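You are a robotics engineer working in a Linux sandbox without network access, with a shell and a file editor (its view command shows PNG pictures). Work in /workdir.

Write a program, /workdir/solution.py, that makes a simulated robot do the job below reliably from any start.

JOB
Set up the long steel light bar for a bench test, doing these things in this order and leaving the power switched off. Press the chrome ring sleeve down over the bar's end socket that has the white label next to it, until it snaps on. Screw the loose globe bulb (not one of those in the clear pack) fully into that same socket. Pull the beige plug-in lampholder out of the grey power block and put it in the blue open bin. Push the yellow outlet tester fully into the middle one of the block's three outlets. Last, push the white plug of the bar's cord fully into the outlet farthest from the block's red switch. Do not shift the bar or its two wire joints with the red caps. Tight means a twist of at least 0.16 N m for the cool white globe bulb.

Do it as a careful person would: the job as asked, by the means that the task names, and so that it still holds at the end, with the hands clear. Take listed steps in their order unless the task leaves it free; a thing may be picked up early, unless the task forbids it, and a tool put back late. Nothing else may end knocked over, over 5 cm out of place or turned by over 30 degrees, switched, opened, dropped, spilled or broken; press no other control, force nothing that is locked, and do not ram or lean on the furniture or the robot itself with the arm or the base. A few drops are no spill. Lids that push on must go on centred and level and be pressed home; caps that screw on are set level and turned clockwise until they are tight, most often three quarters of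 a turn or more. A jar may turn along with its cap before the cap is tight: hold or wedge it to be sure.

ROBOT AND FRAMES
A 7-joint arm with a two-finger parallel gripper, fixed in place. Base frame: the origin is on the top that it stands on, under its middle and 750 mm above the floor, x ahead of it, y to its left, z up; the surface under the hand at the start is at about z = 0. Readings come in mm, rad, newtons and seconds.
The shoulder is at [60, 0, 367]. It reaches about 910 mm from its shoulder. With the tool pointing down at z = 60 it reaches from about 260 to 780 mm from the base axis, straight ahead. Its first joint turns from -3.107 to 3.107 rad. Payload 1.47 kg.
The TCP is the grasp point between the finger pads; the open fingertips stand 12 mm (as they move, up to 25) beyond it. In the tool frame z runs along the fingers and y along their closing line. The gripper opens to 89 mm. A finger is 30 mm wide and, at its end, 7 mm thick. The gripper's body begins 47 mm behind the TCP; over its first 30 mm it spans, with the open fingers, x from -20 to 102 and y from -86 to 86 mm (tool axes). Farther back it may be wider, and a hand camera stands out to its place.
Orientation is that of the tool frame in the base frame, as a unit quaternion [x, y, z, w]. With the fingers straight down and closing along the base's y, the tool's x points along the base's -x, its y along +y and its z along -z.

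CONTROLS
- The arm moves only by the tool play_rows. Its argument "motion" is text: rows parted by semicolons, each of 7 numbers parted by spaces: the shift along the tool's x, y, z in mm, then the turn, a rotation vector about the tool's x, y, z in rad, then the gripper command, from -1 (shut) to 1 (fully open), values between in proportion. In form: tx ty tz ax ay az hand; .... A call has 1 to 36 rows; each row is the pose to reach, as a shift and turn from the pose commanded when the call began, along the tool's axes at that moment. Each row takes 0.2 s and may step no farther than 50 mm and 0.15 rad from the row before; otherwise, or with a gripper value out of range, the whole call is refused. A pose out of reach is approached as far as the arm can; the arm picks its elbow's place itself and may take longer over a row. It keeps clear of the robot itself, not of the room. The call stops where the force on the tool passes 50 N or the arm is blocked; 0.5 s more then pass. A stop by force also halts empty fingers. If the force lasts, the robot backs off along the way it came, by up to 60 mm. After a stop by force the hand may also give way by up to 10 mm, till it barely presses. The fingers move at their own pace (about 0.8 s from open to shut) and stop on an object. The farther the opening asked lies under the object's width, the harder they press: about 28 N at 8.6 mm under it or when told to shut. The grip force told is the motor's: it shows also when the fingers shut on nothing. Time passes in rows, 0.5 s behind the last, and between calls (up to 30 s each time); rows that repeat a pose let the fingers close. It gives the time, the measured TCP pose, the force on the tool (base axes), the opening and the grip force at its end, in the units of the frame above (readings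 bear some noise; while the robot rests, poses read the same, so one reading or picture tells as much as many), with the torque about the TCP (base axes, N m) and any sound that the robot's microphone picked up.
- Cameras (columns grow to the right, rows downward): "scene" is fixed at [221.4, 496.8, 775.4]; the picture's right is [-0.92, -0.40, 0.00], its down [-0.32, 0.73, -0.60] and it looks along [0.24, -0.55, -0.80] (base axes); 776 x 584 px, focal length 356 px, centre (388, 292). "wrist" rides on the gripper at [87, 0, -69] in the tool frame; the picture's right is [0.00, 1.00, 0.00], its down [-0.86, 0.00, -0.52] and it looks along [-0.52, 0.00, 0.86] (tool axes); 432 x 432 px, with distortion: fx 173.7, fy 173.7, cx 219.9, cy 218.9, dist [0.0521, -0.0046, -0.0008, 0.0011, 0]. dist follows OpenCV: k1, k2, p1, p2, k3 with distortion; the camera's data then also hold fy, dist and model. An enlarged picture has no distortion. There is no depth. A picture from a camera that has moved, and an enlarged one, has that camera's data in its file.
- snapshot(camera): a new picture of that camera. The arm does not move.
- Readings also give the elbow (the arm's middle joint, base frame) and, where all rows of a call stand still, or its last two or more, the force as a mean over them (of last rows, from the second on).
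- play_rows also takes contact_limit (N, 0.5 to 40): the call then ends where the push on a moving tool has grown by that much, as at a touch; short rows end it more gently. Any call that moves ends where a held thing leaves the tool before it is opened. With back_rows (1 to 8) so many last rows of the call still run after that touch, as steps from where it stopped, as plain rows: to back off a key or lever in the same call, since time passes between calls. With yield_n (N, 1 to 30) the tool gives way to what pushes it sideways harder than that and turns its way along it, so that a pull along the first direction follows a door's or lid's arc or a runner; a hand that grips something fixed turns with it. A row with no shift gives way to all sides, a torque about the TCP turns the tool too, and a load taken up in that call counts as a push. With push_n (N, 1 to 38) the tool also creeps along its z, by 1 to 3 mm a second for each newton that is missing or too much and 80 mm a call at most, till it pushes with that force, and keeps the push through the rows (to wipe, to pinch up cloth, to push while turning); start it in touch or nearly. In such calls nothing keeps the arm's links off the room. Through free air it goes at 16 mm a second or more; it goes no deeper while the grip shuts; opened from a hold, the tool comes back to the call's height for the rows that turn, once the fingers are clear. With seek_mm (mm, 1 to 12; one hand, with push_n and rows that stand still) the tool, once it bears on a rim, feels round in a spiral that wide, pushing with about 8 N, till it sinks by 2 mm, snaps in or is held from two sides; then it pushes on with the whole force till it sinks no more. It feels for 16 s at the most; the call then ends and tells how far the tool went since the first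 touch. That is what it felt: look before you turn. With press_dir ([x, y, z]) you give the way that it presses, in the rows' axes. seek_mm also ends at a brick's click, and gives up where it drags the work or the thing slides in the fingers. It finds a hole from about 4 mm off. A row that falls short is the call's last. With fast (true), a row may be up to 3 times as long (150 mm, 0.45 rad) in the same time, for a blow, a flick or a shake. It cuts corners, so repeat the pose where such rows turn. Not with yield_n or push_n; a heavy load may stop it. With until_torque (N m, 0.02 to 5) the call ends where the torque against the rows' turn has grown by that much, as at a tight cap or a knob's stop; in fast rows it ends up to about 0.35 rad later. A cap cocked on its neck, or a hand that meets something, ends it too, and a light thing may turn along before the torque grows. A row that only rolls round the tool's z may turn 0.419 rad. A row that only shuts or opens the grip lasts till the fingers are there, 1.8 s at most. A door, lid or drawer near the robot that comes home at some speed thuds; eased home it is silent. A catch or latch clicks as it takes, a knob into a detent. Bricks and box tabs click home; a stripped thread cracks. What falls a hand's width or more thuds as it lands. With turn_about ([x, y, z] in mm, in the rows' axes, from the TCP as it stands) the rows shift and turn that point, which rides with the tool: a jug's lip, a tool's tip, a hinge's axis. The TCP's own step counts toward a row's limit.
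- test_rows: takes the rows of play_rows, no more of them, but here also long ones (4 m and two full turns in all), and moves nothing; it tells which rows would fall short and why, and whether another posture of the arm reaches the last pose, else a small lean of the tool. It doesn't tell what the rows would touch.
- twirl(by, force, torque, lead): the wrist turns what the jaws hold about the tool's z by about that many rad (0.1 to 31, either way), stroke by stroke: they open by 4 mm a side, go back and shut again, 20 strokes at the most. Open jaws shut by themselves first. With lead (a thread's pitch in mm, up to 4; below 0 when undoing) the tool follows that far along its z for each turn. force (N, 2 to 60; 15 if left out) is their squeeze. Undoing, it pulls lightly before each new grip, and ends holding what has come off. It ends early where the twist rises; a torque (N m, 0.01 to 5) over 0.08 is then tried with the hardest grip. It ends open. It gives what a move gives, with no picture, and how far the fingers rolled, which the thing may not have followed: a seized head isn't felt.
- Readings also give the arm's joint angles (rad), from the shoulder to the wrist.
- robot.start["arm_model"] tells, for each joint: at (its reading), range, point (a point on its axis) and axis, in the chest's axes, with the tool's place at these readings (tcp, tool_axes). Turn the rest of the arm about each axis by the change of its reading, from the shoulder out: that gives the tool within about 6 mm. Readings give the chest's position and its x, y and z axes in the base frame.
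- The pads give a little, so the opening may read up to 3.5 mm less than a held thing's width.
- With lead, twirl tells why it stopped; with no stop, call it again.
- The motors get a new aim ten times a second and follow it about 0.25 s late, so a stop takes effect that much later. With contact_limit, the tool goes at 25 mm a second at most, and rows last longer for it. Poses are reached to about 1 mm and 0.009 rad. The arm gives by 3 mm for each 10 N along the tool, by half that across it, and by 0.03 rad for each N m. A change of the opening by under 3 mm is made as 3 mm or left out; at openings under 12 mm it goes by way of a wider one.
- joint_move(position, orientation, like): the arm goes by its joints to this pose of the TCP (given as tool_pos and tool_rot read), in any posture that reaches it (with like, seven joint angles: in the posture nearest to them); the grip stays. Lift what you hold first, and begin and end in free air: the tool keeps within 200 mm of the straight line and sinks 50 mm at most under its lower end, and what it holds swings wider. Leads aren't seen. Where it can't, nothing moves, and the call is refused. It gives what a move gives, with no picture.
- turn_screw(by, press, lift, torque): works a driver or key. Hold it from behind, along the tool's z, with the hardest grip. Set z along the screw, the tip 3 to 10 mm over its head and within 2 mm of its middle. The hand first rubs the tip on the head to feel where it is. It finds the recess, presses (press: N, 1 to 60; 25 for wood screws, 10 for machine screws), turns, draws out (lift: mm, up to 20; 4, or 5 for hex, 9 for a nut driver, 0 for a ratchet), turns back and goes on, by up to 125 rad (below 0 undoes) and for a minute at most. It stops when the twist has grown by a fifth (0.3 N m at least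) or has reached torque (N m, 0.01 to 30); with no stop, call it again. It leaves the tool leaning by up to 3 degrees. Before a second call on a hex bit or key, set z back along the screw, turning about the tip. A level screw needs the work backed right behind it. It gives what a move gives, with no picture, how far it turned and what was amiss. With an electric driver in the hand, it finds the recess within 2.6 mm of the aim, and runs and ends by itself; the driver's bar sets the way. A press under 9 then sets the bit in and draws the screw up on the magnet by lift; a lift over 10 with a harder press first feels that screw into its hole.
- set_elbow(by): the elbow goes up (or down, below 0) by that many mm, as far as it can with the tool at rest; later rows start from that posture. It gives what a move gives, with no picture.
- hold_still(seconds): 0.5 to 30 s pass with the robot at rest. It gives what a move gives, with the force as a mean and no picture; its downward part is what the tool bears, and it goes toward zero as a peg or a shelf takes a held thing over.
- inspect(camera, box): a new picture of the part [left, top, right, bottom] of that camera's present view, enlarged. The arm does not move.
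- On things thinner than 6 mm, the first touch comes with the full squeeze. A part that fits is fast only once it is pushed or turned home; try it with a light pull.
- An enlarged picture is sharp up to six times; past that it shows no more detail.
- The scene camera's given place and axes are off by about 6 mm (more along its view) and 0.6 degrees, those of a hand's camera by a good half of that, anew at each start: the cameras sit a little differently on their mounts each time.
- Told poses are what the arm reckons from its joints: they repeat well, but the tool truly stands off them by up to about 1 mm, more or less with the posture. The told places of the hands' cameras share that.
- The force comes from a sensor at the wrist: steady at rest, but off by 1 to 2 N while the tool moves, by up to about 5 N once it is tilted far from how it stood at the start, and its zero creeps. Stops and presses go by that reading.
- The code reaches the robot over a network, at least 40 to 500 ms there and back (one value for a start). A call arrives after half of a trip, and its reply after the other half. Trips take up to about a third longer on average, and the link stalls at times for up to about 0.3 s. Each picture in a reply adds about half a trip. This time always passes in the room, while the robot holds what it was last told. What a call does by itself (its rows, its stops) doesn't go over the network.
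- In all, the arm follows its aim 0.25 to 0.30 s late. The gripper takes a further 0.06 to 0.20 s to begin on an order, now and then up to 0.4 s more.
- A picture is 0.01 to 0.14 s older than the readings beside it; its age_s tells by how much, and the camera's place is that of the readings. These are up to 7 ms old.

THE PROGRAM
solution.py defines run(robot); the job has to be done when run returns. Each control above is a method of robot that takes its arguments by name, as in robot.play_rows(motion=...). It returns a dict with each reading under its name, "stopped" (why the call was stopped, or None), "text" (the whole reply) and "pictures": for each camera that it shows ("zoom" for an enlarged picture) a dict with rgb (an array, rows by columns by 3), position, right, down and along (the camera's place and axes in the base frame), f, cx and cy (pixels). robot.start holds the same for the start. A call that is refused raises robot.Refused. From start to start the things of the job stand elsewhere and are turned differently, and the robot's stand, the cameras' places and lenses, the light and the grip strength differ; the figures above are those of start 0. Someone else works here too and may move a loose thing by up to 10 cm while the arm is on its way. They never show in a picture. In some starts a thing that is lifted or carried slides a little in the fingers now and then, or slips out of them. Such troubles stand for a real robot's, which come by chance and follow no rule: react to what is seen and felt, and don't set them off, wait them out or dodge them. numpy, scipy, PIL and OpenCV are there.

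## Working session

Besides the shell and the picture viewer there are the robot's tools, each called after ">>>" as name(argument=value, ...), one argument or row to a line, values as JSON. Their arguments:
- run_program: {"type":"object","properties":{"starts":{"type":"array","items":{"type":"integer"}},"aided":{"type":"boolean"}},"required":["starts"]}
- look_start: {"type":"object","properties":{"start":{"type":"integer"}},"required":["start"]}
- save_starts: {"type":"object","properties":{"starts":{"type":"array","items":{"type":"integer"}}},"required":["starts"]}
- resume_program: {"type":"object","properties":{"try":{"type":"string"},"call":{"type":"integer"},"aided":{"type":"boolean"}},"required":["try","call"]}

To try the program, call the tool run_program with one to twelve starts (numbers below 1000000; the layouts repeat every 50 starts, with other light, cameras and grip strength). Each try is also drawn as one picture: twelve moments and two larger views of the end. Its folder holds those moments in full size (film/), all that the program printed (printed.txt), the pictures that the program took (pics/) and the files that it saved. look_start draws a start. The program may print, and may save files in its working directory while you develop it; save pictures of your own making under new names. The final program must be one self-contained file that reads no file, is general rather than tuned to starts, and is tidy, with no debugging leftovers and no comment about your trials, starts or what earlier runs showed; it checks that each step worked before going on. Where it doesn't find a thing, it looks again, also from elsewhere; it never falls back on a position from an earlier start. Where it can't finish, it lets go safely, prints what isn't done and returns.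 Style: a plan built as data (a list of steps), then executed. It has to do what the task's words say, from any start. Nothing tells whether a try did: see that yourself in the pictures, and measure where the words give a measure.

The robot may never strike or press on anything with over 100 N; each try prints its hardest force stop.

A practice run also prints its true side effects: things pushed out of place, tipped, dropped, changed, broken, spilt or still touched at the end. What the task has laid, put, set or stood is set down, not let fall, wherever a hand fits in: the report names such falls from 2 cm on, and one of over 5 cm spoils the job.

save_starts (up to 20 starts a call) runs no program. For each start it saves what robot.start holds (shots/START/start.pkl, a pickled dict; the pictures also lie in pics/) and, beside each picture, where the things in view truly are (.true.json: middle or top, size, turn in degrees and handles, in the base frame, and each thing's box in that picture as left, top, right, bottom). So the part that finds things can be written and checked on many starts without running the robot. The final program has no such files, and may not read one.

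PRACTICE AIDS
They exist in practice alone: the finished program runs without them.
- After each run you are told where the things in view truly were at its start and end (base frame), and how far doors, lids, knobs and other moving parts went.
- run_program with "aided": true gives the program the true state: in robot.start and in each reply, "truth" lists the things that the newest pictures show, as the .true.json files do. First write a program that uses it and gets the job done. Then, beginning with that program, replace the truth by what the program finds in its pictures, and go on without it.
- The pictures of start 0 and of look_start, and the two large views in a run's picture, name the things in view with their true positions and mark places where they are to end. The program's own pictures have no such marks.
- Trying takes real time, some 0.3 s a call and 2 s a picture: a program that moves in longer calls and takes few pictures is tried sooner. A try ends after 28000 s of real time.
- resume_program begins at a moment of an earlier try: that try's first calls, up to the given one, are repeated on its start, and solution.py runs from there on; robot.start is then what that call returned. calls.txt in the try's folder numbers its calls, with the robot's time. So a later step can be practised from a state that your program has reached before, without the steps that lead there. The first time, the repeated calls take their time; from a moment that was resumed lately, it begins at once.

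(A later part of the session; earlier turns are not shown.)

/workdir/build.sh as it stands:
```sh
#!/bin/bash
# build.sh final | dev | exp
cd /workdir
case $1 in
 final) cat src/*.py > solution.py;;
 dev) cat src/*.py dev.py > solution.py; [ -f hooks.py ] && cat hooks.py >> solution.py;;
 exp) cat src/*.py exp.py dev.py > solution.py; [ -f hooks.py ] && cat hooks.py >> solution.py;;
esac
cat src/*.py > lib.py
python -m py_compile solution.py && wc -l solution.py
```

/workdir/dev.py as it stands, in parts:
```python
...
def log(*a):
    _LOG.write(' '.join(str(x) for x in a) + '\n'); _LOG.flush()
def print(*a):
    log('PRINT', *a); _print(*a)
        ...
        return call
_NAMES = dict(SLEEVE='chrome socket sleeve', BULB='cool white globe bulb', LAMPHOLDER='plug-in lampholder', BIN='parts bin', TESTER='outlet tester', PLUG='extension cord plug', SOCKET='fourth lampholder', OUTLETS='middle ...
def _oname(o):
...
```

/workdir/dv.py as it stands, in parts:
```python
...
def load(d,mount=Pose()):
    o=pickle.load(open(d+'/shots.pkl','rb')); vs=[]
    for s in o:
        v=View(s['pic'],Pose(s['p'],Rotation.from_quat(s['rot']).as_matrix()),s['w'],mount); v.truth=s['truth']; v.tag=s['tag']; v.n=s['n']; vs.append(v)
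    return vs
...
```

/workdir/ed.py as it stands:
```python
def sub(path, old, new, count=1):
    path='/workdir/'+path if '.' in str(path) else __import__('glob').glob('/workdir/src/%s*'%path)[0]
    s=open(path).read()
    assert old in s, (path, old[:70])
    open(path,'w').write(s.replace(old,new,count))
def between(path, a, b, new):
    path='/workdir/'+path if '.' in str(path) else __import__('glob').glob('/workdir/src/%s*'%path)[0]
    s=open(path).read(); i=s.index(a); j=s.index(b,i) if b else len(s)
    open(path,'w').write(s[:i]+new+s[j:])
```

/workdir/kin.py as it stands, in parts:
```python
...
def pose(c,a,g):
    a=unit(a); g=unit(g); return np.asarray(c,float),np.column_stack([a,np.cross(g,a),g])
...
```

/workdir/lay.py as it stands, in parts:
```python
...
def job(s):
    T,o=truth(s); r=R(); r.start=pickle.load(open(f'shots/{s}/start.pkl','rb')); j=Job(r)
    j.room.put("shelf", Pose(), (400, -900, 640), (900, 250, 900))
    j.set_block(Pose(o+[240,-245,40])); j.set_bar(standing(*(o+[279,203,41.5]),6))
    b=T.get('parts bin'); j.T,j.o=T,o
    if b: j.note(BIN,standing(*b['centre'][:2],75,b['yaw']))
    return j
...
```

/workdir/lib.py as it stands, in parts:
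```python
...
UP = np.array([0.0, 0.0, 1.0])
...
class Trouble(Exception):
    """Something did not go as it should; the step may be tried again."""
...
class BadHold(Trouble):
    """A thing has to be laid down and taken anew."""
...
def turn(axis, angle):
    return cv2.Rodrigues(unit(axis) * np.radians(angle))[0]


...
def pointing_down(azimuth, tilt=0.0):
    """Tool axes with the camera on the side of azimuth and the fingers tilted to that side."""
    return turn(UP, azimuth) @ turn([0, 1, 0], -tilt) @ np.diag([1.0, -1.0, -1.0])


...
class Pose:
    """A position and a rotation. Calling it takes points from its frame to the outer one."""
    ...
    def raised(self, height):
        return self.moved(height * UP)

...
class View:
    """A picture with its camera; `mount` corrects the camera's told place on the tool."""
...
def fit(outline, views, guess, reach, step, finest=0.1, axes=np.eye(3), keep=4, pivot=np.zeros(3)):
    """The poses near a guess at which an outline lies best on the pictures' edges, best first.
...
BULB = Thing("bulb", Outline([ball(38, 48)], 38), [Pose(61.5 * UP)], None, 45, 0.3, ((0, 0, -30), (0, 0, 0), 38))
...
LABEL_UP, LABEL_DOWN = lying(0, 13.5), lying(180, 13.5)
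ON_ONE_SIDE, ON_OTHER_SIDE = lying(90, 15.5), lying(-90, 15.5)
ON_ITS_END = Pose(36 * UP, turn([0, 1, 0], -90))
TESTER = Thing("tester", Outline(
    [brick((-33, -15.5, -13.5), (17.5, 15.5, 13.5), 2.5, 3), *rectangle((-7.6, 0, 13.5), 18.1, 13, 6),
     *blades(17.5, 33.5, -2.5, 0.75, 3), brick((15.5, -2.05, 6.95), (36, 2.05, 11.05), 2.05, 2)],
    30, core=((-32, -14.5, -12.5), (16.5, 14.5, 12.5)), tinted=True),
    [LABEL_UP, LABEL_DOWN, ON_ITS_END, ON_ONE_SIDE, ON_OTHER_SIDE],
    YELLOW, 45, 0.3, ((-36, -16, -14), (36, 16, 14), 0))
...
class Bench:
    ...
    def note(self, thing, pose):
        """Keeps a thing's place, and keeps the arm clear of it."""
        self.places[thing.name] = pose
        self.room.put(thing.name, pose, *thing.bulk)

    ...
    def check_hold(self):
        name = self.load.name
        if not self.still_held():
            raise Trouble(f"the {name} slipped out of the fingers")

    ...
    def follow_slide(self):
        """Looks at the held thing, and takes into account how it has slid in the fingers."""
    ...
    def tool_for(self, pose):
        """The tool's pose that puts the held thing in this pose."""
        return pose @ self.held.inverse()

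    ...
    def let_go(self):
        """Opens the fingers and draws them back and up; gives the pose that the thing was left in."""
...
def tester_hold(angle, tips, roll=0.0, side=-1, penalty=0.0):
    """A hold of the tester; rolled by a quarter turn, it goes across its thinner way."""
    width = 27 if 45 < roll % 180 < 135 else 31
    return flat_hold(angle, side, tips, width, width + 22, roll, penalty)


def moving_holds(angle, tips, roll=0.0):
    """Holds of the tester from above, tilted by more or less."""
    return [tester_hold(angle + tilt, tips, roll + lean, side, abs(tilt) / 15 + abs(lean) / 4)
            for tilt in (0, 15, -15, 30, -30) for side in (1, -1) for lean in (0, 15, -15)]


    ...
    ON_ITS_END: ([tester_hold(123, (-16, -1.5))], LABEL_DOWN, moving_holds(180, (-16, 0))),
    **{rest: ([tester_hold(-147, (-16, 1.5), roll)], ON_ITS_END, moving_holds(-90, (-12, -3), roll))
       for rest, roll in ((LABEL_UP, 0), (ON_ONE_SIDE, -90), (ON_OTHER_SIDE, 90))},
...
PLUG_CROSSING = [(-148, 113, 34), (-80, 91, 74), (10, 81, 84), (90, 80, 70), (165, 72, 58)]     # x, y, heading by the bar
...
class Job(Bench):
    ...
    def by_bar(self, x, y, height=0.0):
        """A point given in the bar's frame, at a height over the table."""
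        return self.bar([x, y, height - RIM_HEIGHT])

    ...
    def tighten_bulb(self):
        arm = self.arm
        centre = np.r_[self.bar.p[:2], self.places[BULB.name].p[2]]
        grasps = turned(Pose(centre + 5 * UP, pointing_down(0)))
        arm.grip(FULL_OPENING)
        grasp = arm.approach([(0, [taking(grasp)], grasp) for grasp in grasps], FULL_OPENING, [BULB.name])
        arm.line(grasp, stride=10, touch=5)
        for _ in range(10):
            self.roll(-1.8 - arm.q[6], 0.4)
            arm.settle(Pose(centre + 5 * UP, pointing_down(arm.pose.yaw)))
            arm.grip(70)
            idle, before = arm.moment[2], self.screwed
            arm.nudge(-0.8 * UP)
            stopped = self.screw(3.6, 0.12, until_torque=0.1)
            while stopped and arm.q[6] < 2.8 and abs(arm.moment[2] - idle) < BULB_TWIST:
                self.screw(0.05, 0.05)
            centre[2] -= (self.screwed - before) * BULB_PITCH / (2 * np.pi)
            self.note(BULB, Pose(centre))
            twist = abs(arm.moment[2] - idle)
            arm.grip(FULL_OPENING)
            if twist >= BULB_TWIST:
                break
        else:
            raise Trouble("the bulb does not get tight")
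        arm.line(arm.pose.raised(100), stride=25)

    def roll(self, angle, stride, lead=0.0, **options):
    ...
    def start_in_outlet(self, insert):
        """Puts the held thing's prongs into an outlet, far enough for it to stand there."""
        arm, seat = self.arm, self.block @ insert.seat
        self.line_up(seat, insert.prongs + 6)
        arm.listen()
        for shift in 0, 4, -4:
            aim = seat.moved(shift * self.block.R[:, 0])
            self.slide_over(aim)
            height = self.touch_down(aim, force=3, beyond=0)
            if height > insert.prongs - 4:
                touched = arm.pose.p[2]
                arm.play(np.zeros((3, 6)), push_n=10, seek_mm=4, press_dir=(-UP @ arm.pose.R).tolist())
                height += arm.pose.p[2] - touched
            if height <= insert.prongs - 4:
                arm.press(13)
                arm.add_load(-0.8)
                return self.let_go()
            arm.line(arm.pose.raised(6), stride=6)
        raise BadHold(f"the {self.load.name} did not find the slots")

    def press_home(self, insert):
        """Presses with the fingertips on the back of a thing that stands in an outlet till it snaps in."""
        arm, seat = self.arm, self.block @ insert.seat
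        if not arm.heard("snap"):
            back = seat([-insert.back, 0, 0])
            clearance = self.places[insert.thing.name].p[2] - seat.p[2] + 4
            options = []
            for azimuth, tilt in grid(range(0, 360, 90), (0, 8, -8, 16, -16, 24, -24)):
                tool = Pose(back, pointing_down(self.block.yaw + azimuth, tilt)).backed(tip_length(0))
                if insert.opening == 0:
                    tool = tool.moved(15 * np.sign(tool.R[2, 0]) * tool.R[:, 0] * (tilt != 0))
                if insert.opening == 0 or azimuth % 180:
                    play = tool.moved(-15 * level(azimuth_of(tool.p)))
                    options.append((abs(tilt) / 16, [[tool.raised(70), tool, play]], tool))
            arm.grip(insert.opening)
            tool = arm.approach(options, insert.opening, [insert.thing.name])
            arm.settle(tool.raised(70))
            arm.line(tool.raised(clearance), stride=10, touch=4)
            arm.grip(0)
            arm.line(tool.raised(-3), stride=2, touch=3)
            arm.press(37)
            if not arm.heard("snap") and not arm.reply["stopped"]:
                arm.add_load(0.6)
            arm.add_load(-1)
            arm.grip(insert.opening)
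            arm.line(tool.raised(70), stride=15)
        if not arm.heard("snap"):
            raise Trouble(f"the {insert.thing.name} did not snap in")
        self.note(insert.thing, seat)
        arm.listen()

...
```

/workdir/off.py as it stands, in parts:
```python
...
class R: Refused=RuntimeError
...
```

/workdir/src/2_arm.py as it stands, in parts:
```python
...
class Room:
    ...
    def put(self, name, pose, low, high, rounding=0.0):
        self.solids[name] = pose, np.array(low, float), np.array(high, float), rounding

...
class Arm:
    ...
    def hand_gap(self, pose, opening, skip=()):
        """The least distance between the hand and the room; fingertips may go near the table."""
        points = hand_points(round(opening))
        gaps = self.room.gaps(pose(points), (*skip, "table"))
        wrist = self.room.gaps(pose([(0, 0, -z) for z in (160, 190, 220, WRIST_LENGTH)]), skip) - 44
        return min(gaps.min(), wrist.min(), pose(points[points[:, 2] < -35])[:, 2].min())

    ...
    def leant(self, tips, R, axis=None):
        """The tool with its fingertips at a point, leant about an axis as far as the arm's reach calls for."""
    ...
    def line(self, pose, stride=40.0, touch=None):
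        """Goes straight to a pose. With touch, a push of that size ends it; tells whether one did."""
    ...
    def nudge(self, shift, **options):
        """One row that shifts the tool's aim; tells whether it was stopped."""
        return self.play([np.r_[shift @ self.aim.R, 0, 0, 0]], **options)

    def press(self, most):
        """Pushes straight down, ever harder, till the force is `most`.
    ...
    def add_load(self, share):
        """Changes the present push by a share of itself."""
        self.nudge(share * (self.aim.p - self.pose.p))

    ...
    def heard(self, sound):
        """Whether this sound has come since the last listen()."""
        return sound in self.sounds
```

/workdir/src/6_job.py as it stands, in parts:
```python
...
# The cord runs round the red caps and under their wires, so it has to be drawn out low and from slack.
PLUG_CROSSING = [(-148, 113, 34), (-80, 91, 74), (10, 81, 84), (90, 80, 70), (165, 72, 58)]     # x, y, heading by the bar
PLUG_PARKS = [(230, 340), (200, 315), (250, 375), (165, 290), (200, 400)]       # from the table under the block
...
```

```bash
cd /workdir && grep -E "SEE TESTER|PRINT|STEP 7" runs/058_start8/log.txt | sed -n 1,28p | cut -c1-170; python - <<'EOF'
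import pickle
S=pickle.load(open('/workdir/runs/058_start8/shots.pkl','rb'))
for i,s in enumerate(S):
    for t in s['truth'] or []:
        if t['name']=='outlet tester' and abs(t.get('tilt',0)-165)<3: print(i,s['tag'][-30:],t); break
    else: continue
    break
EOF
```

```text
   SEE TESTER 0.42 [343.2 -46.9  36. ] yaw 72 up [1.0, 0.0, 0.0] TRUE [([328.0, -41.0, 14.0], -107.0, 90)]
   SEE TESTER 0.76 [328.6 -40.7  13.5] yaw 163 up [0.0, 0.0, 1.0] TRUE [([328.0, -41.0, 14.0], -107.0, 90)]
PRINT While trying to press the sleeve onto the labelled socket: the sleeve did not snap on.
STEP 7 push the tester into the middle outlet after call 190
   SEE TESTER 0.80 [328.5 -41.   13.5] yaw 163 up [0.0, 0.0, 1.0] TRUE [([328.0, -41.0, 14.0], -107.0, 90)]
   SEE TESTER 0.80 [328.2 -40.7  13.5] yaw 163 up [0.0, 0.0, 1.0] TRUE [([328.0, -41.0, 14.0], -107.0, 90)]
   SEE TESTER 0.20 [332.5 -35.4  13.5] yaw 161 up [0.0, 0.0, 1.0] TRUE [([383.0, -48.0, 14.0], -109.0, 90)]
PRINT Looking again: the tester is no longer where it was.
   SEE TESTER 0.34 [395.4 -48.   36. ] yaw 73 up [1.0, 0.0, 0.0] TRUE [([417.0, -53.0, 14.0], -109.0, 90)]
   SEE TESTER 0.80 [417.  -52.7  13.5] yaw 161 up [0.0, 0.0, 1.0] TRUE [([417.0, -53.0, 14.0], -109.0, 90)]
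   SEE TESTER 0.37 [416.3 -54.   13.5] yaw 160 up [0.0, 0.0, 1.0] TRUE [([417.0, -53.0, 14.0], -109.0, 90)]
   SEE TESTER 0.24 [ 212.6 -328.8   15.5] yaw -102 up [0.0, 1.0, 0.0] TRUE [([417.0, -53.0, 14.0], -109.0, 90)]
   SEE TESTER 0.75 [416.7 -52.6  13.5] yaw 161 up [0.0, 0.0, 1.0] TRUE [([417.0, -53.0, 14.0], -109.0, 90)]
   SEE TESTER 0.81 [416.5 -52.7  13.5] yaw 161 up [0.0, 0.0, 1.0] TRUE [([417.0, -53.0, 14.0], -109.0, 90)]
   SEE TESTER 0.82 [416.6 -52.8  13.5] yaw 161 up [0.0, 0.0, 1.0] TRUE [([417.0, -53.0, 14.0], -109.0, 90)]
   SEE TESTER 0.74 [420.2 104.8  13.5] yaw -120 up [0.0, 0.0, 1.0] TRUE [([420.0, 105.0, 14.0], -30.0, 90)]
   SEE TESTER 0.73 [420.2 104.3  13.5] yaw -120 up [0.0, 0.0, 1.0] TRUE [([420.0, 105.0, 14.0], -30.0, 90)]
   SEE TESTER 0.73 [420.4 104.1  13.5] yaw -120 up [0.0, 0.0, 1.0] TRUE [([420.0, 105.0, 14.0], -30.0, 90)]
   SEE TESTER 0.51 [420.3 103.7  36. ] yaw -120 up [1.0, 0.0, 0.0] TRUE [([419.0, 104.0, 36.0], -30.0, 180)]
   SEE TESTER 0.72 [420.3 104.1  36. ] yaw -119 up [1.0, 0.0, 0.0] TRUE [([419.0, 104.0, 36.0], -30.0, 180)]
   SEE TESTER 0.74 [420.4 103.9  36. ] yaw -119 up [1.0, 0.0, 0.0] TRUE [([419.0, 104.0, 36.0], -30.0, 180)]
   SEE TESTER 0.71 [420.  103.9  13.5] yaw -90 up [0.0, 0.0, -1.0] TRUE [([419.0, 105.0, 14.0], 180.0, 90)]
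   SEE TESTER 0.80 [419.8 103.1  13.5] yaw -90 up [0.0, 0.0, -1.0] TRUE [([419.0, 105.0, 14.0], 180.0, 90)]
   SEE TESTER 0.79 [420.1 103.6  13.5] yaw -90 up [0.0, 0.0, -1.0] TRUE [([419.0, 105.0, 14.0], 180.0, 90)]
PRINT While trying to push the tester into the middle outlet: the tester slipped out of the fingers.
   SEE TESTER 0.69 [420.8 104.6  13.5] yaw -90 up [0.0, 0.0, -1.0] TRUE [([420.0, 106.0, 14.0], -180.0, 90)]
   SEE TESTER 0.80 [420.7 103.8  13.5] yaw -90 up [0.0, 0.0, -1.0] TRUE [([420.0, 106.0, 14.0], -180.0, 90)]
   SEE TESTER 0.82 [420.3 104.   13.5] yaw -90 up [0.0, 0.0, -1.0] TRUE [([420.0, 106.0, 14.0], -180.0, 90)]
60 n>make_ready>find>examine>zoom {'name': 'outlet tester', 'centre': [420.0, 118.0, 35.0], 'size': [32.0, 27.0, 72.0], 'yaw': 180.0, 'tilt': 165, 'foot_top_z': [-3.0, 73.0]}
```

```bash
cd /workdir && cat sp.py && ./build.sh dev >/dev/null && cat > t10.py <<'EOF'
import pickle
from lib import *
np.set_printoptions(precision=2,suppress=True)
S=pickle.load(open('runs/058_start8/shots.pkl','rb'))
def view(s): return View(s['pic'],Pose(s['p'],Rotation.from_quat(s['rot']).as_matrix()),s['w'],Pose(*s['mount']))
for i in range(58,66):
    s=S[i]; v=view(s); print(i,s['tag'][-25:],[(f[0],f[1],round(f[3],2),round(Pose(f[1],f[2]).yaw)) for f in s['fits']][:1])
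    f=s['fits'][0]; g=Pose(f[1],f[2])
    m=fit(TESTER.outline,[v],g,(10,10,0,20,20,10),3,keep=6)[0]
    print('    ',m.score,m.pose.p,m.pose.R[2],m.pose.R[:,2])
EOF
python t10.py; python sp.py 058_start8 58,59,60,61,62,63 3 330
```

```text
import pickle,sys,glob,cv2,numpy as np,lib
from dv import *
# sp.py RUNGLOB idx|all cols size [raw]
d=sys.argv[1]; ds=(glob.glob('runs/'+d) or sorted(glob.glob('runs/'+d+'*'))) if d!='-' else [sorted(glob.glob('runs/*'))[-1]]
cols=int(sys.argv[3]); sz=int(sys.argv[4]) if len(sys.argv)>4 else 432
ims=[]
for d in ds:
    o=pickle.load(open(d+'/shots.pkl','rb'))
    a=sys.argv[2]
    idx=range(len(o)) if a=='all' else range(*[int(v) for v in a.split(':')]) if a[0].isdigit() and ':' in a else [int(i) for i in a.split(',')] if a[-1].isdigit() else [i for i,s in enumerate(o) if re.search(a,s['tag'])]
    for i in idx:
        if i>=len(o): continue
        s=o[i]; v=View(s['pic'],Pose(s['p'],Rotation.from_quat(s['rot']).as_matrix()),s['w'],Pose(*s.get('mount',())))
        items=[(getattr(getattr(lib,n),'outline',getattr(lib,n)),Pose(p,R)) for n,p,R,sc in s.get('fits',[])[:2]] if len(sys.argv)<6 else []
        if s['pic']['rgb'].shape[0]!=s['pic']['rgb'].shape[1]: im=cv2.resize(np.ascontiguousarray(gam(s['pic']['rgb'])[...,::-1]),(sz*4//3,sz),interpolation=cv2.INTER_AREA)
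        else: im=overlay(v,items,sz,False)
        cv2.putText(im,'%s:%d %s'%(d.split('start')[1],i,' '.join('%.2f'%f[3] for f in s.get('fits',[])[:2])),(3,14),0,.5,(0,255,255)); ims.append(im)
sheet(ims,cols)
58 ake_ready>pick>track>zoom [('TESTER', array([284.9 ,  52.69,  13.5 ]), np.float64(0.76), 54)]
     0.7685351100905491 [284.9   52.69  13.5 ] [ 0.02 -0.    1.  ] [-0.01 -0.01  1.  ]
59 ake_ready>pick>track>zoom [('TESTER', array([284.62,  52.22,  13.5 ]), np.float64(0.74), 54)]
     0.7556373612943236 [284.62  52.22  13.5 ] [ 0.02 -0.    1.  ] [-0.01 -0.01  1.  ]
60 e_ready>find>examine>zoom [('TESTER', array([420.74, 123.3 ,  36.  ]), np.float64(0.44), 88)]
     0.6772348614671999 [421.11 121.7   36.  ] [ 1.   -0.01 -0.05] [-0.   -1.   -0.05]
61 ake_ready>pick>track>zoom [('TESTER', array([421.21, 120.01,  36.  ]), np.float64(0.25), 90)]
     0.5601912164489045 [421.21 116.83  36.  ] [ 0.96 -0.    0.27] [-0.   -0.96  0.27]
62 e_ready>find>examine>zoom [('TESTER', array([421.61, 120.77,  36.  ]), np.float64(0.52), 90)]
     0.6296579746087754 [421.7  117.59  36.  ] [ 0.97 -0.01  0.25] [-0.01 -0.97  0.25]
63 ake_ready>pick>track>zoom [('TESTER', array([421.04, 120.31,  36.  ]), np.float64(0.27), 90)]
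     0.5421302913352277 [421.23 117.31  36.  ] [ 0.96 -0.01  0.27] [-0.01 -0.96  0.27]
64 e_ready>find>examine>zoom [('TESTER', array([421.03, 124.56,  36.  ]), np.float64(0.37), 89)]
     0.6324646957932722 [421.22 117.81  36.  ] [ 0.97 -0.01  0.25] [-0.02 -0.97  0.25]
65 ake_ready>pick>track>zoom [('TESTER', array([421.12, 120.25,  36.  ]), np.float64(0.24), 90)]
     0.5706779231857935 [421.22 117.25  36.  ] [ 0.96 -0.01  0.27] [-0.02 -0.96  0.27]
```

View /workdir/v/s.png

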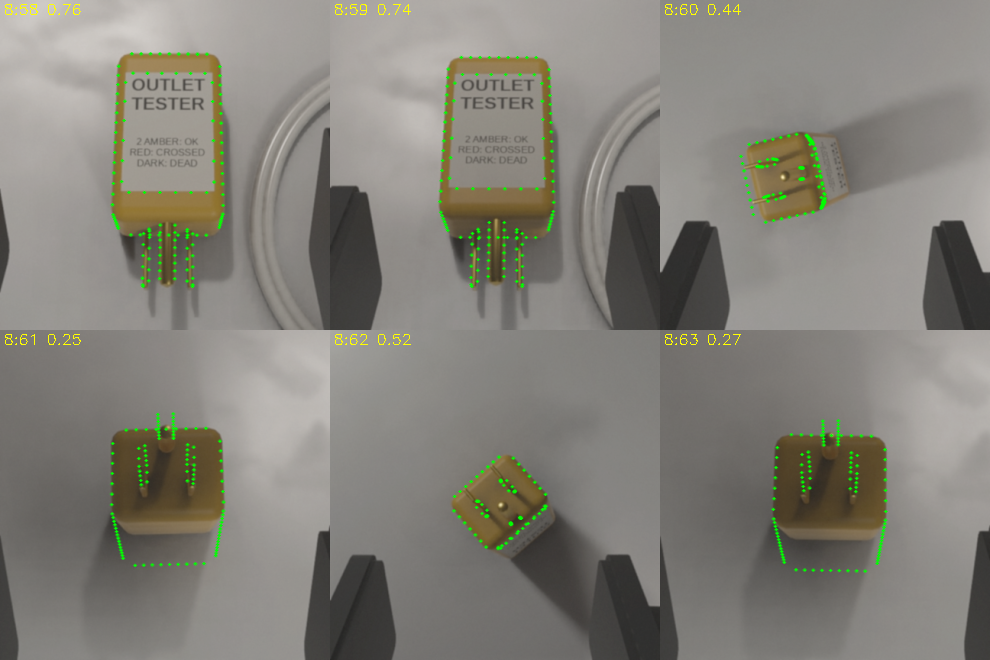

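```bash
cd /workdir && for f in runs/*/log.txt; do grep -B4 -E "PRINT.*slipped" $f | grep -E "^#|PRINT" | awk -v r=$(basename $(dirname $f)) '/PRINT/{print r, prev, $(NF-5)} {if($0 ~ /^#/ && $0 !~ / pic /){match($0,/\[[^]]*\]/); prev=$3" "substr($0,RSTART,RLENGTH)}}'; done | cut -c1-130 | head -50; ls runs | wc -l
```

```text
051_start0 plug_tester>lift>line [428.2  -3.1  99.1] tester
058_start3 plug_in>make_ready>lay>carry>approach>travel [418.1  55.5 114.7] tester
058_start5 recover>lay>set_down>touch_down>line [420.   81.3  51.7] tester
058_start8 plug_in>make_ready>lift>line [419.7 128.8  96.5] tester
058_start8 plug_in>carry>approach>travel [413.2  13.4 166.4] tester
102
```

```bash
cd /workdir && cat > /tmp/e2.py <<'EOF'
import sys; sys.path.insert(0,'/workdir')
from ed import *
sub(4,'''ON_ITS_END = Pose(36 * UP, turn([0, 1, 0], -90))''','''ON_ITS_END, LEANING = Pose(36 * UP, turn([0, 1, 0], -90)), Pose(35 * UP, turn([0, 1, 0], -75))''')
sub(4,'''ON_ITS_END, ON_ONE_SIDE''','''ON_ITS_END, LEANING, ON_ONE_SIDE''')
sub(6,'''    **{rest: ([tester_hold(-147''','''    LEANING: ([tester_hold(138, (-16, -1.5))], LABEL_DOWN, moving_holds(195, (-16, 0))),
    **{rest: ([tester_hold(-147''')
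sub(6,'''            raise Trouble("the bulb does not get tight")
''','''            raise Trouble("the bulb does not get tight")
        self.room.put(BULB.name, Pose(centre), *BULB.bulk[:2], 46)      # the least push on it would shift the bar
''')
sub(6,'''                arm.add_load(-0.8)
                return self.let_go()
            arm.line(arm.pose.raised(6), stride=6)
        raise BadHold(f"the {self.load.name} did not find the slots")
''','''                arm.add_load(-0.8)
                if self.is_caught():
                    return self.let_go()
            arm.line(self.tool_for(aim).raised(insert.prongs + 6), stride=6)
            self.check_hold()
            self.follow_slide()
        raise BadHold(f"the {self.load.name} did not find the slots")

    def is_caught(self):
        """Whether the held thing's prongs are in the slots, which then hold it from both sides."""
        across, pushes = self.block.R[:, 1], []
        for shift in 1.5, -3, 1.5:
            self.arm.nudge(shift * across)
            pushes.append(self.arm.force @ across)
        return pushes[1] - pushes[0] > 5
''')
sub(6,'''            arm.line(tool.raised(-3), stride=2, touch=3)
            arm.press(37)
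            if not arm.heard("snap") and not arm.reply["stopped"]:
                arm.add_load(0.6)
            arm.add_load(-1)
''','''            if arm.line(tool.raised(-3), stride=2, touch=3):
                arm.press(37)
                if not arm.heard("snap") and not arm.reply["stopped"]:
                    arm.add_load(0.6)
                arm.add_load(-1)
''')
EOF
python /tmp/e2.py; rm -f hooks.py; ./build.sh dev; cat > t11.py <<'EOF'
from lay import *
for s in 7,0,6,2,16,9:
    j=job(s); a=j.arm; j.note(BULB,Pose(j.bar.p+36*UP)); j.room.put('bulb',Pose(j.bar.p+36*UP),*BULB.bulk[:2],46)
    p=j.T.get('extension cord plug'); print(s,p and (p['centre'],p['yaw']))
    out=[]
    for x,y,h in PLUG_CROSSING:
        t=a.leant(j.by_bar(x,y,33),pointing_down(j.bar.yaw+h))
        gs={n:a.hand_gap(t,31,[m for m in j.room.solids if m not in (n,'table')]) for n in j.room.solids if n!='table'}; n=min(gs,key=gs.get)
        out.append('%s %d'%(n,gs[n]))
    print('   ',out)
EOF
python t11.py
```

```text
1853 solution.py
7 ([71.0, 270.0, 8.0], -91.0)
    ['stand 1', 'bar 12', 'bar 13', 'bar 16', 'mirror 72']
0 ([71.0, 320.0, 8.0], -91.0)
    ['stand 31', 'bar 13', 'bar 13', 'bar 16', 'mirror 72']
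6 ([71.0, 370.0, 8.0], -91.0)
    ['bar 69', 'bar 13', 'bar 13', 'bar 16', 'mirror 72']
2 ([71.0, 720.0, 8.0], -91.0)
    ['bar 70', 'bar 15', 'bulb 12', 'bar 16', 'bulb 61']
16 ([21.0, 320.0, 8.0], -91.0)
    ['stand 29', 'bar 13', 'bar 13', 'bar 16', 'mirror 72']
9 ([21.0, 370.0, 8.0], -91.0)
    ['bar 69', 'bar 13', 'bar 13', 'bar 16', 'mirror 72']
```

```bash
cd /workdir && sed -i 's/PLUG_CROSSING = \[(-148, 113, 34)/PLUG_CROSSING = [(-148, 123, 34)/' src/6_job.py && ./build.sh dev && cat > sm.sh <<'EOF'
#!/bin/bash
# sm.sh RUNPREFIX : one block per start
for d in /workdir/runs/$1*; do
  echo "== $(basename $d) calls $(grep -c '^#' $d/log.txt) t$(grep -oE ' t[0-9]+ ' $d/log.txt | tail -1 | tr -d ' t') $(grep CPU $d/log.txt | cut -c1-8) $(grep NOTE $d/log.txt | cut -c6-) refused $(grep -c REFUSED $d/log.txt) | $(grep CAPS $d/log.txt | tail -1 | cut -c9-)"
  grep PRINT $d/log.txt | sed -E 's/PRINT (While trying to )?//' | cut -c1-${W:-140} | uniq -c | sed 's/^ *1 /  /'
done
EOF
chmod +x sm.sh
```

```text
1853 solution.py
```

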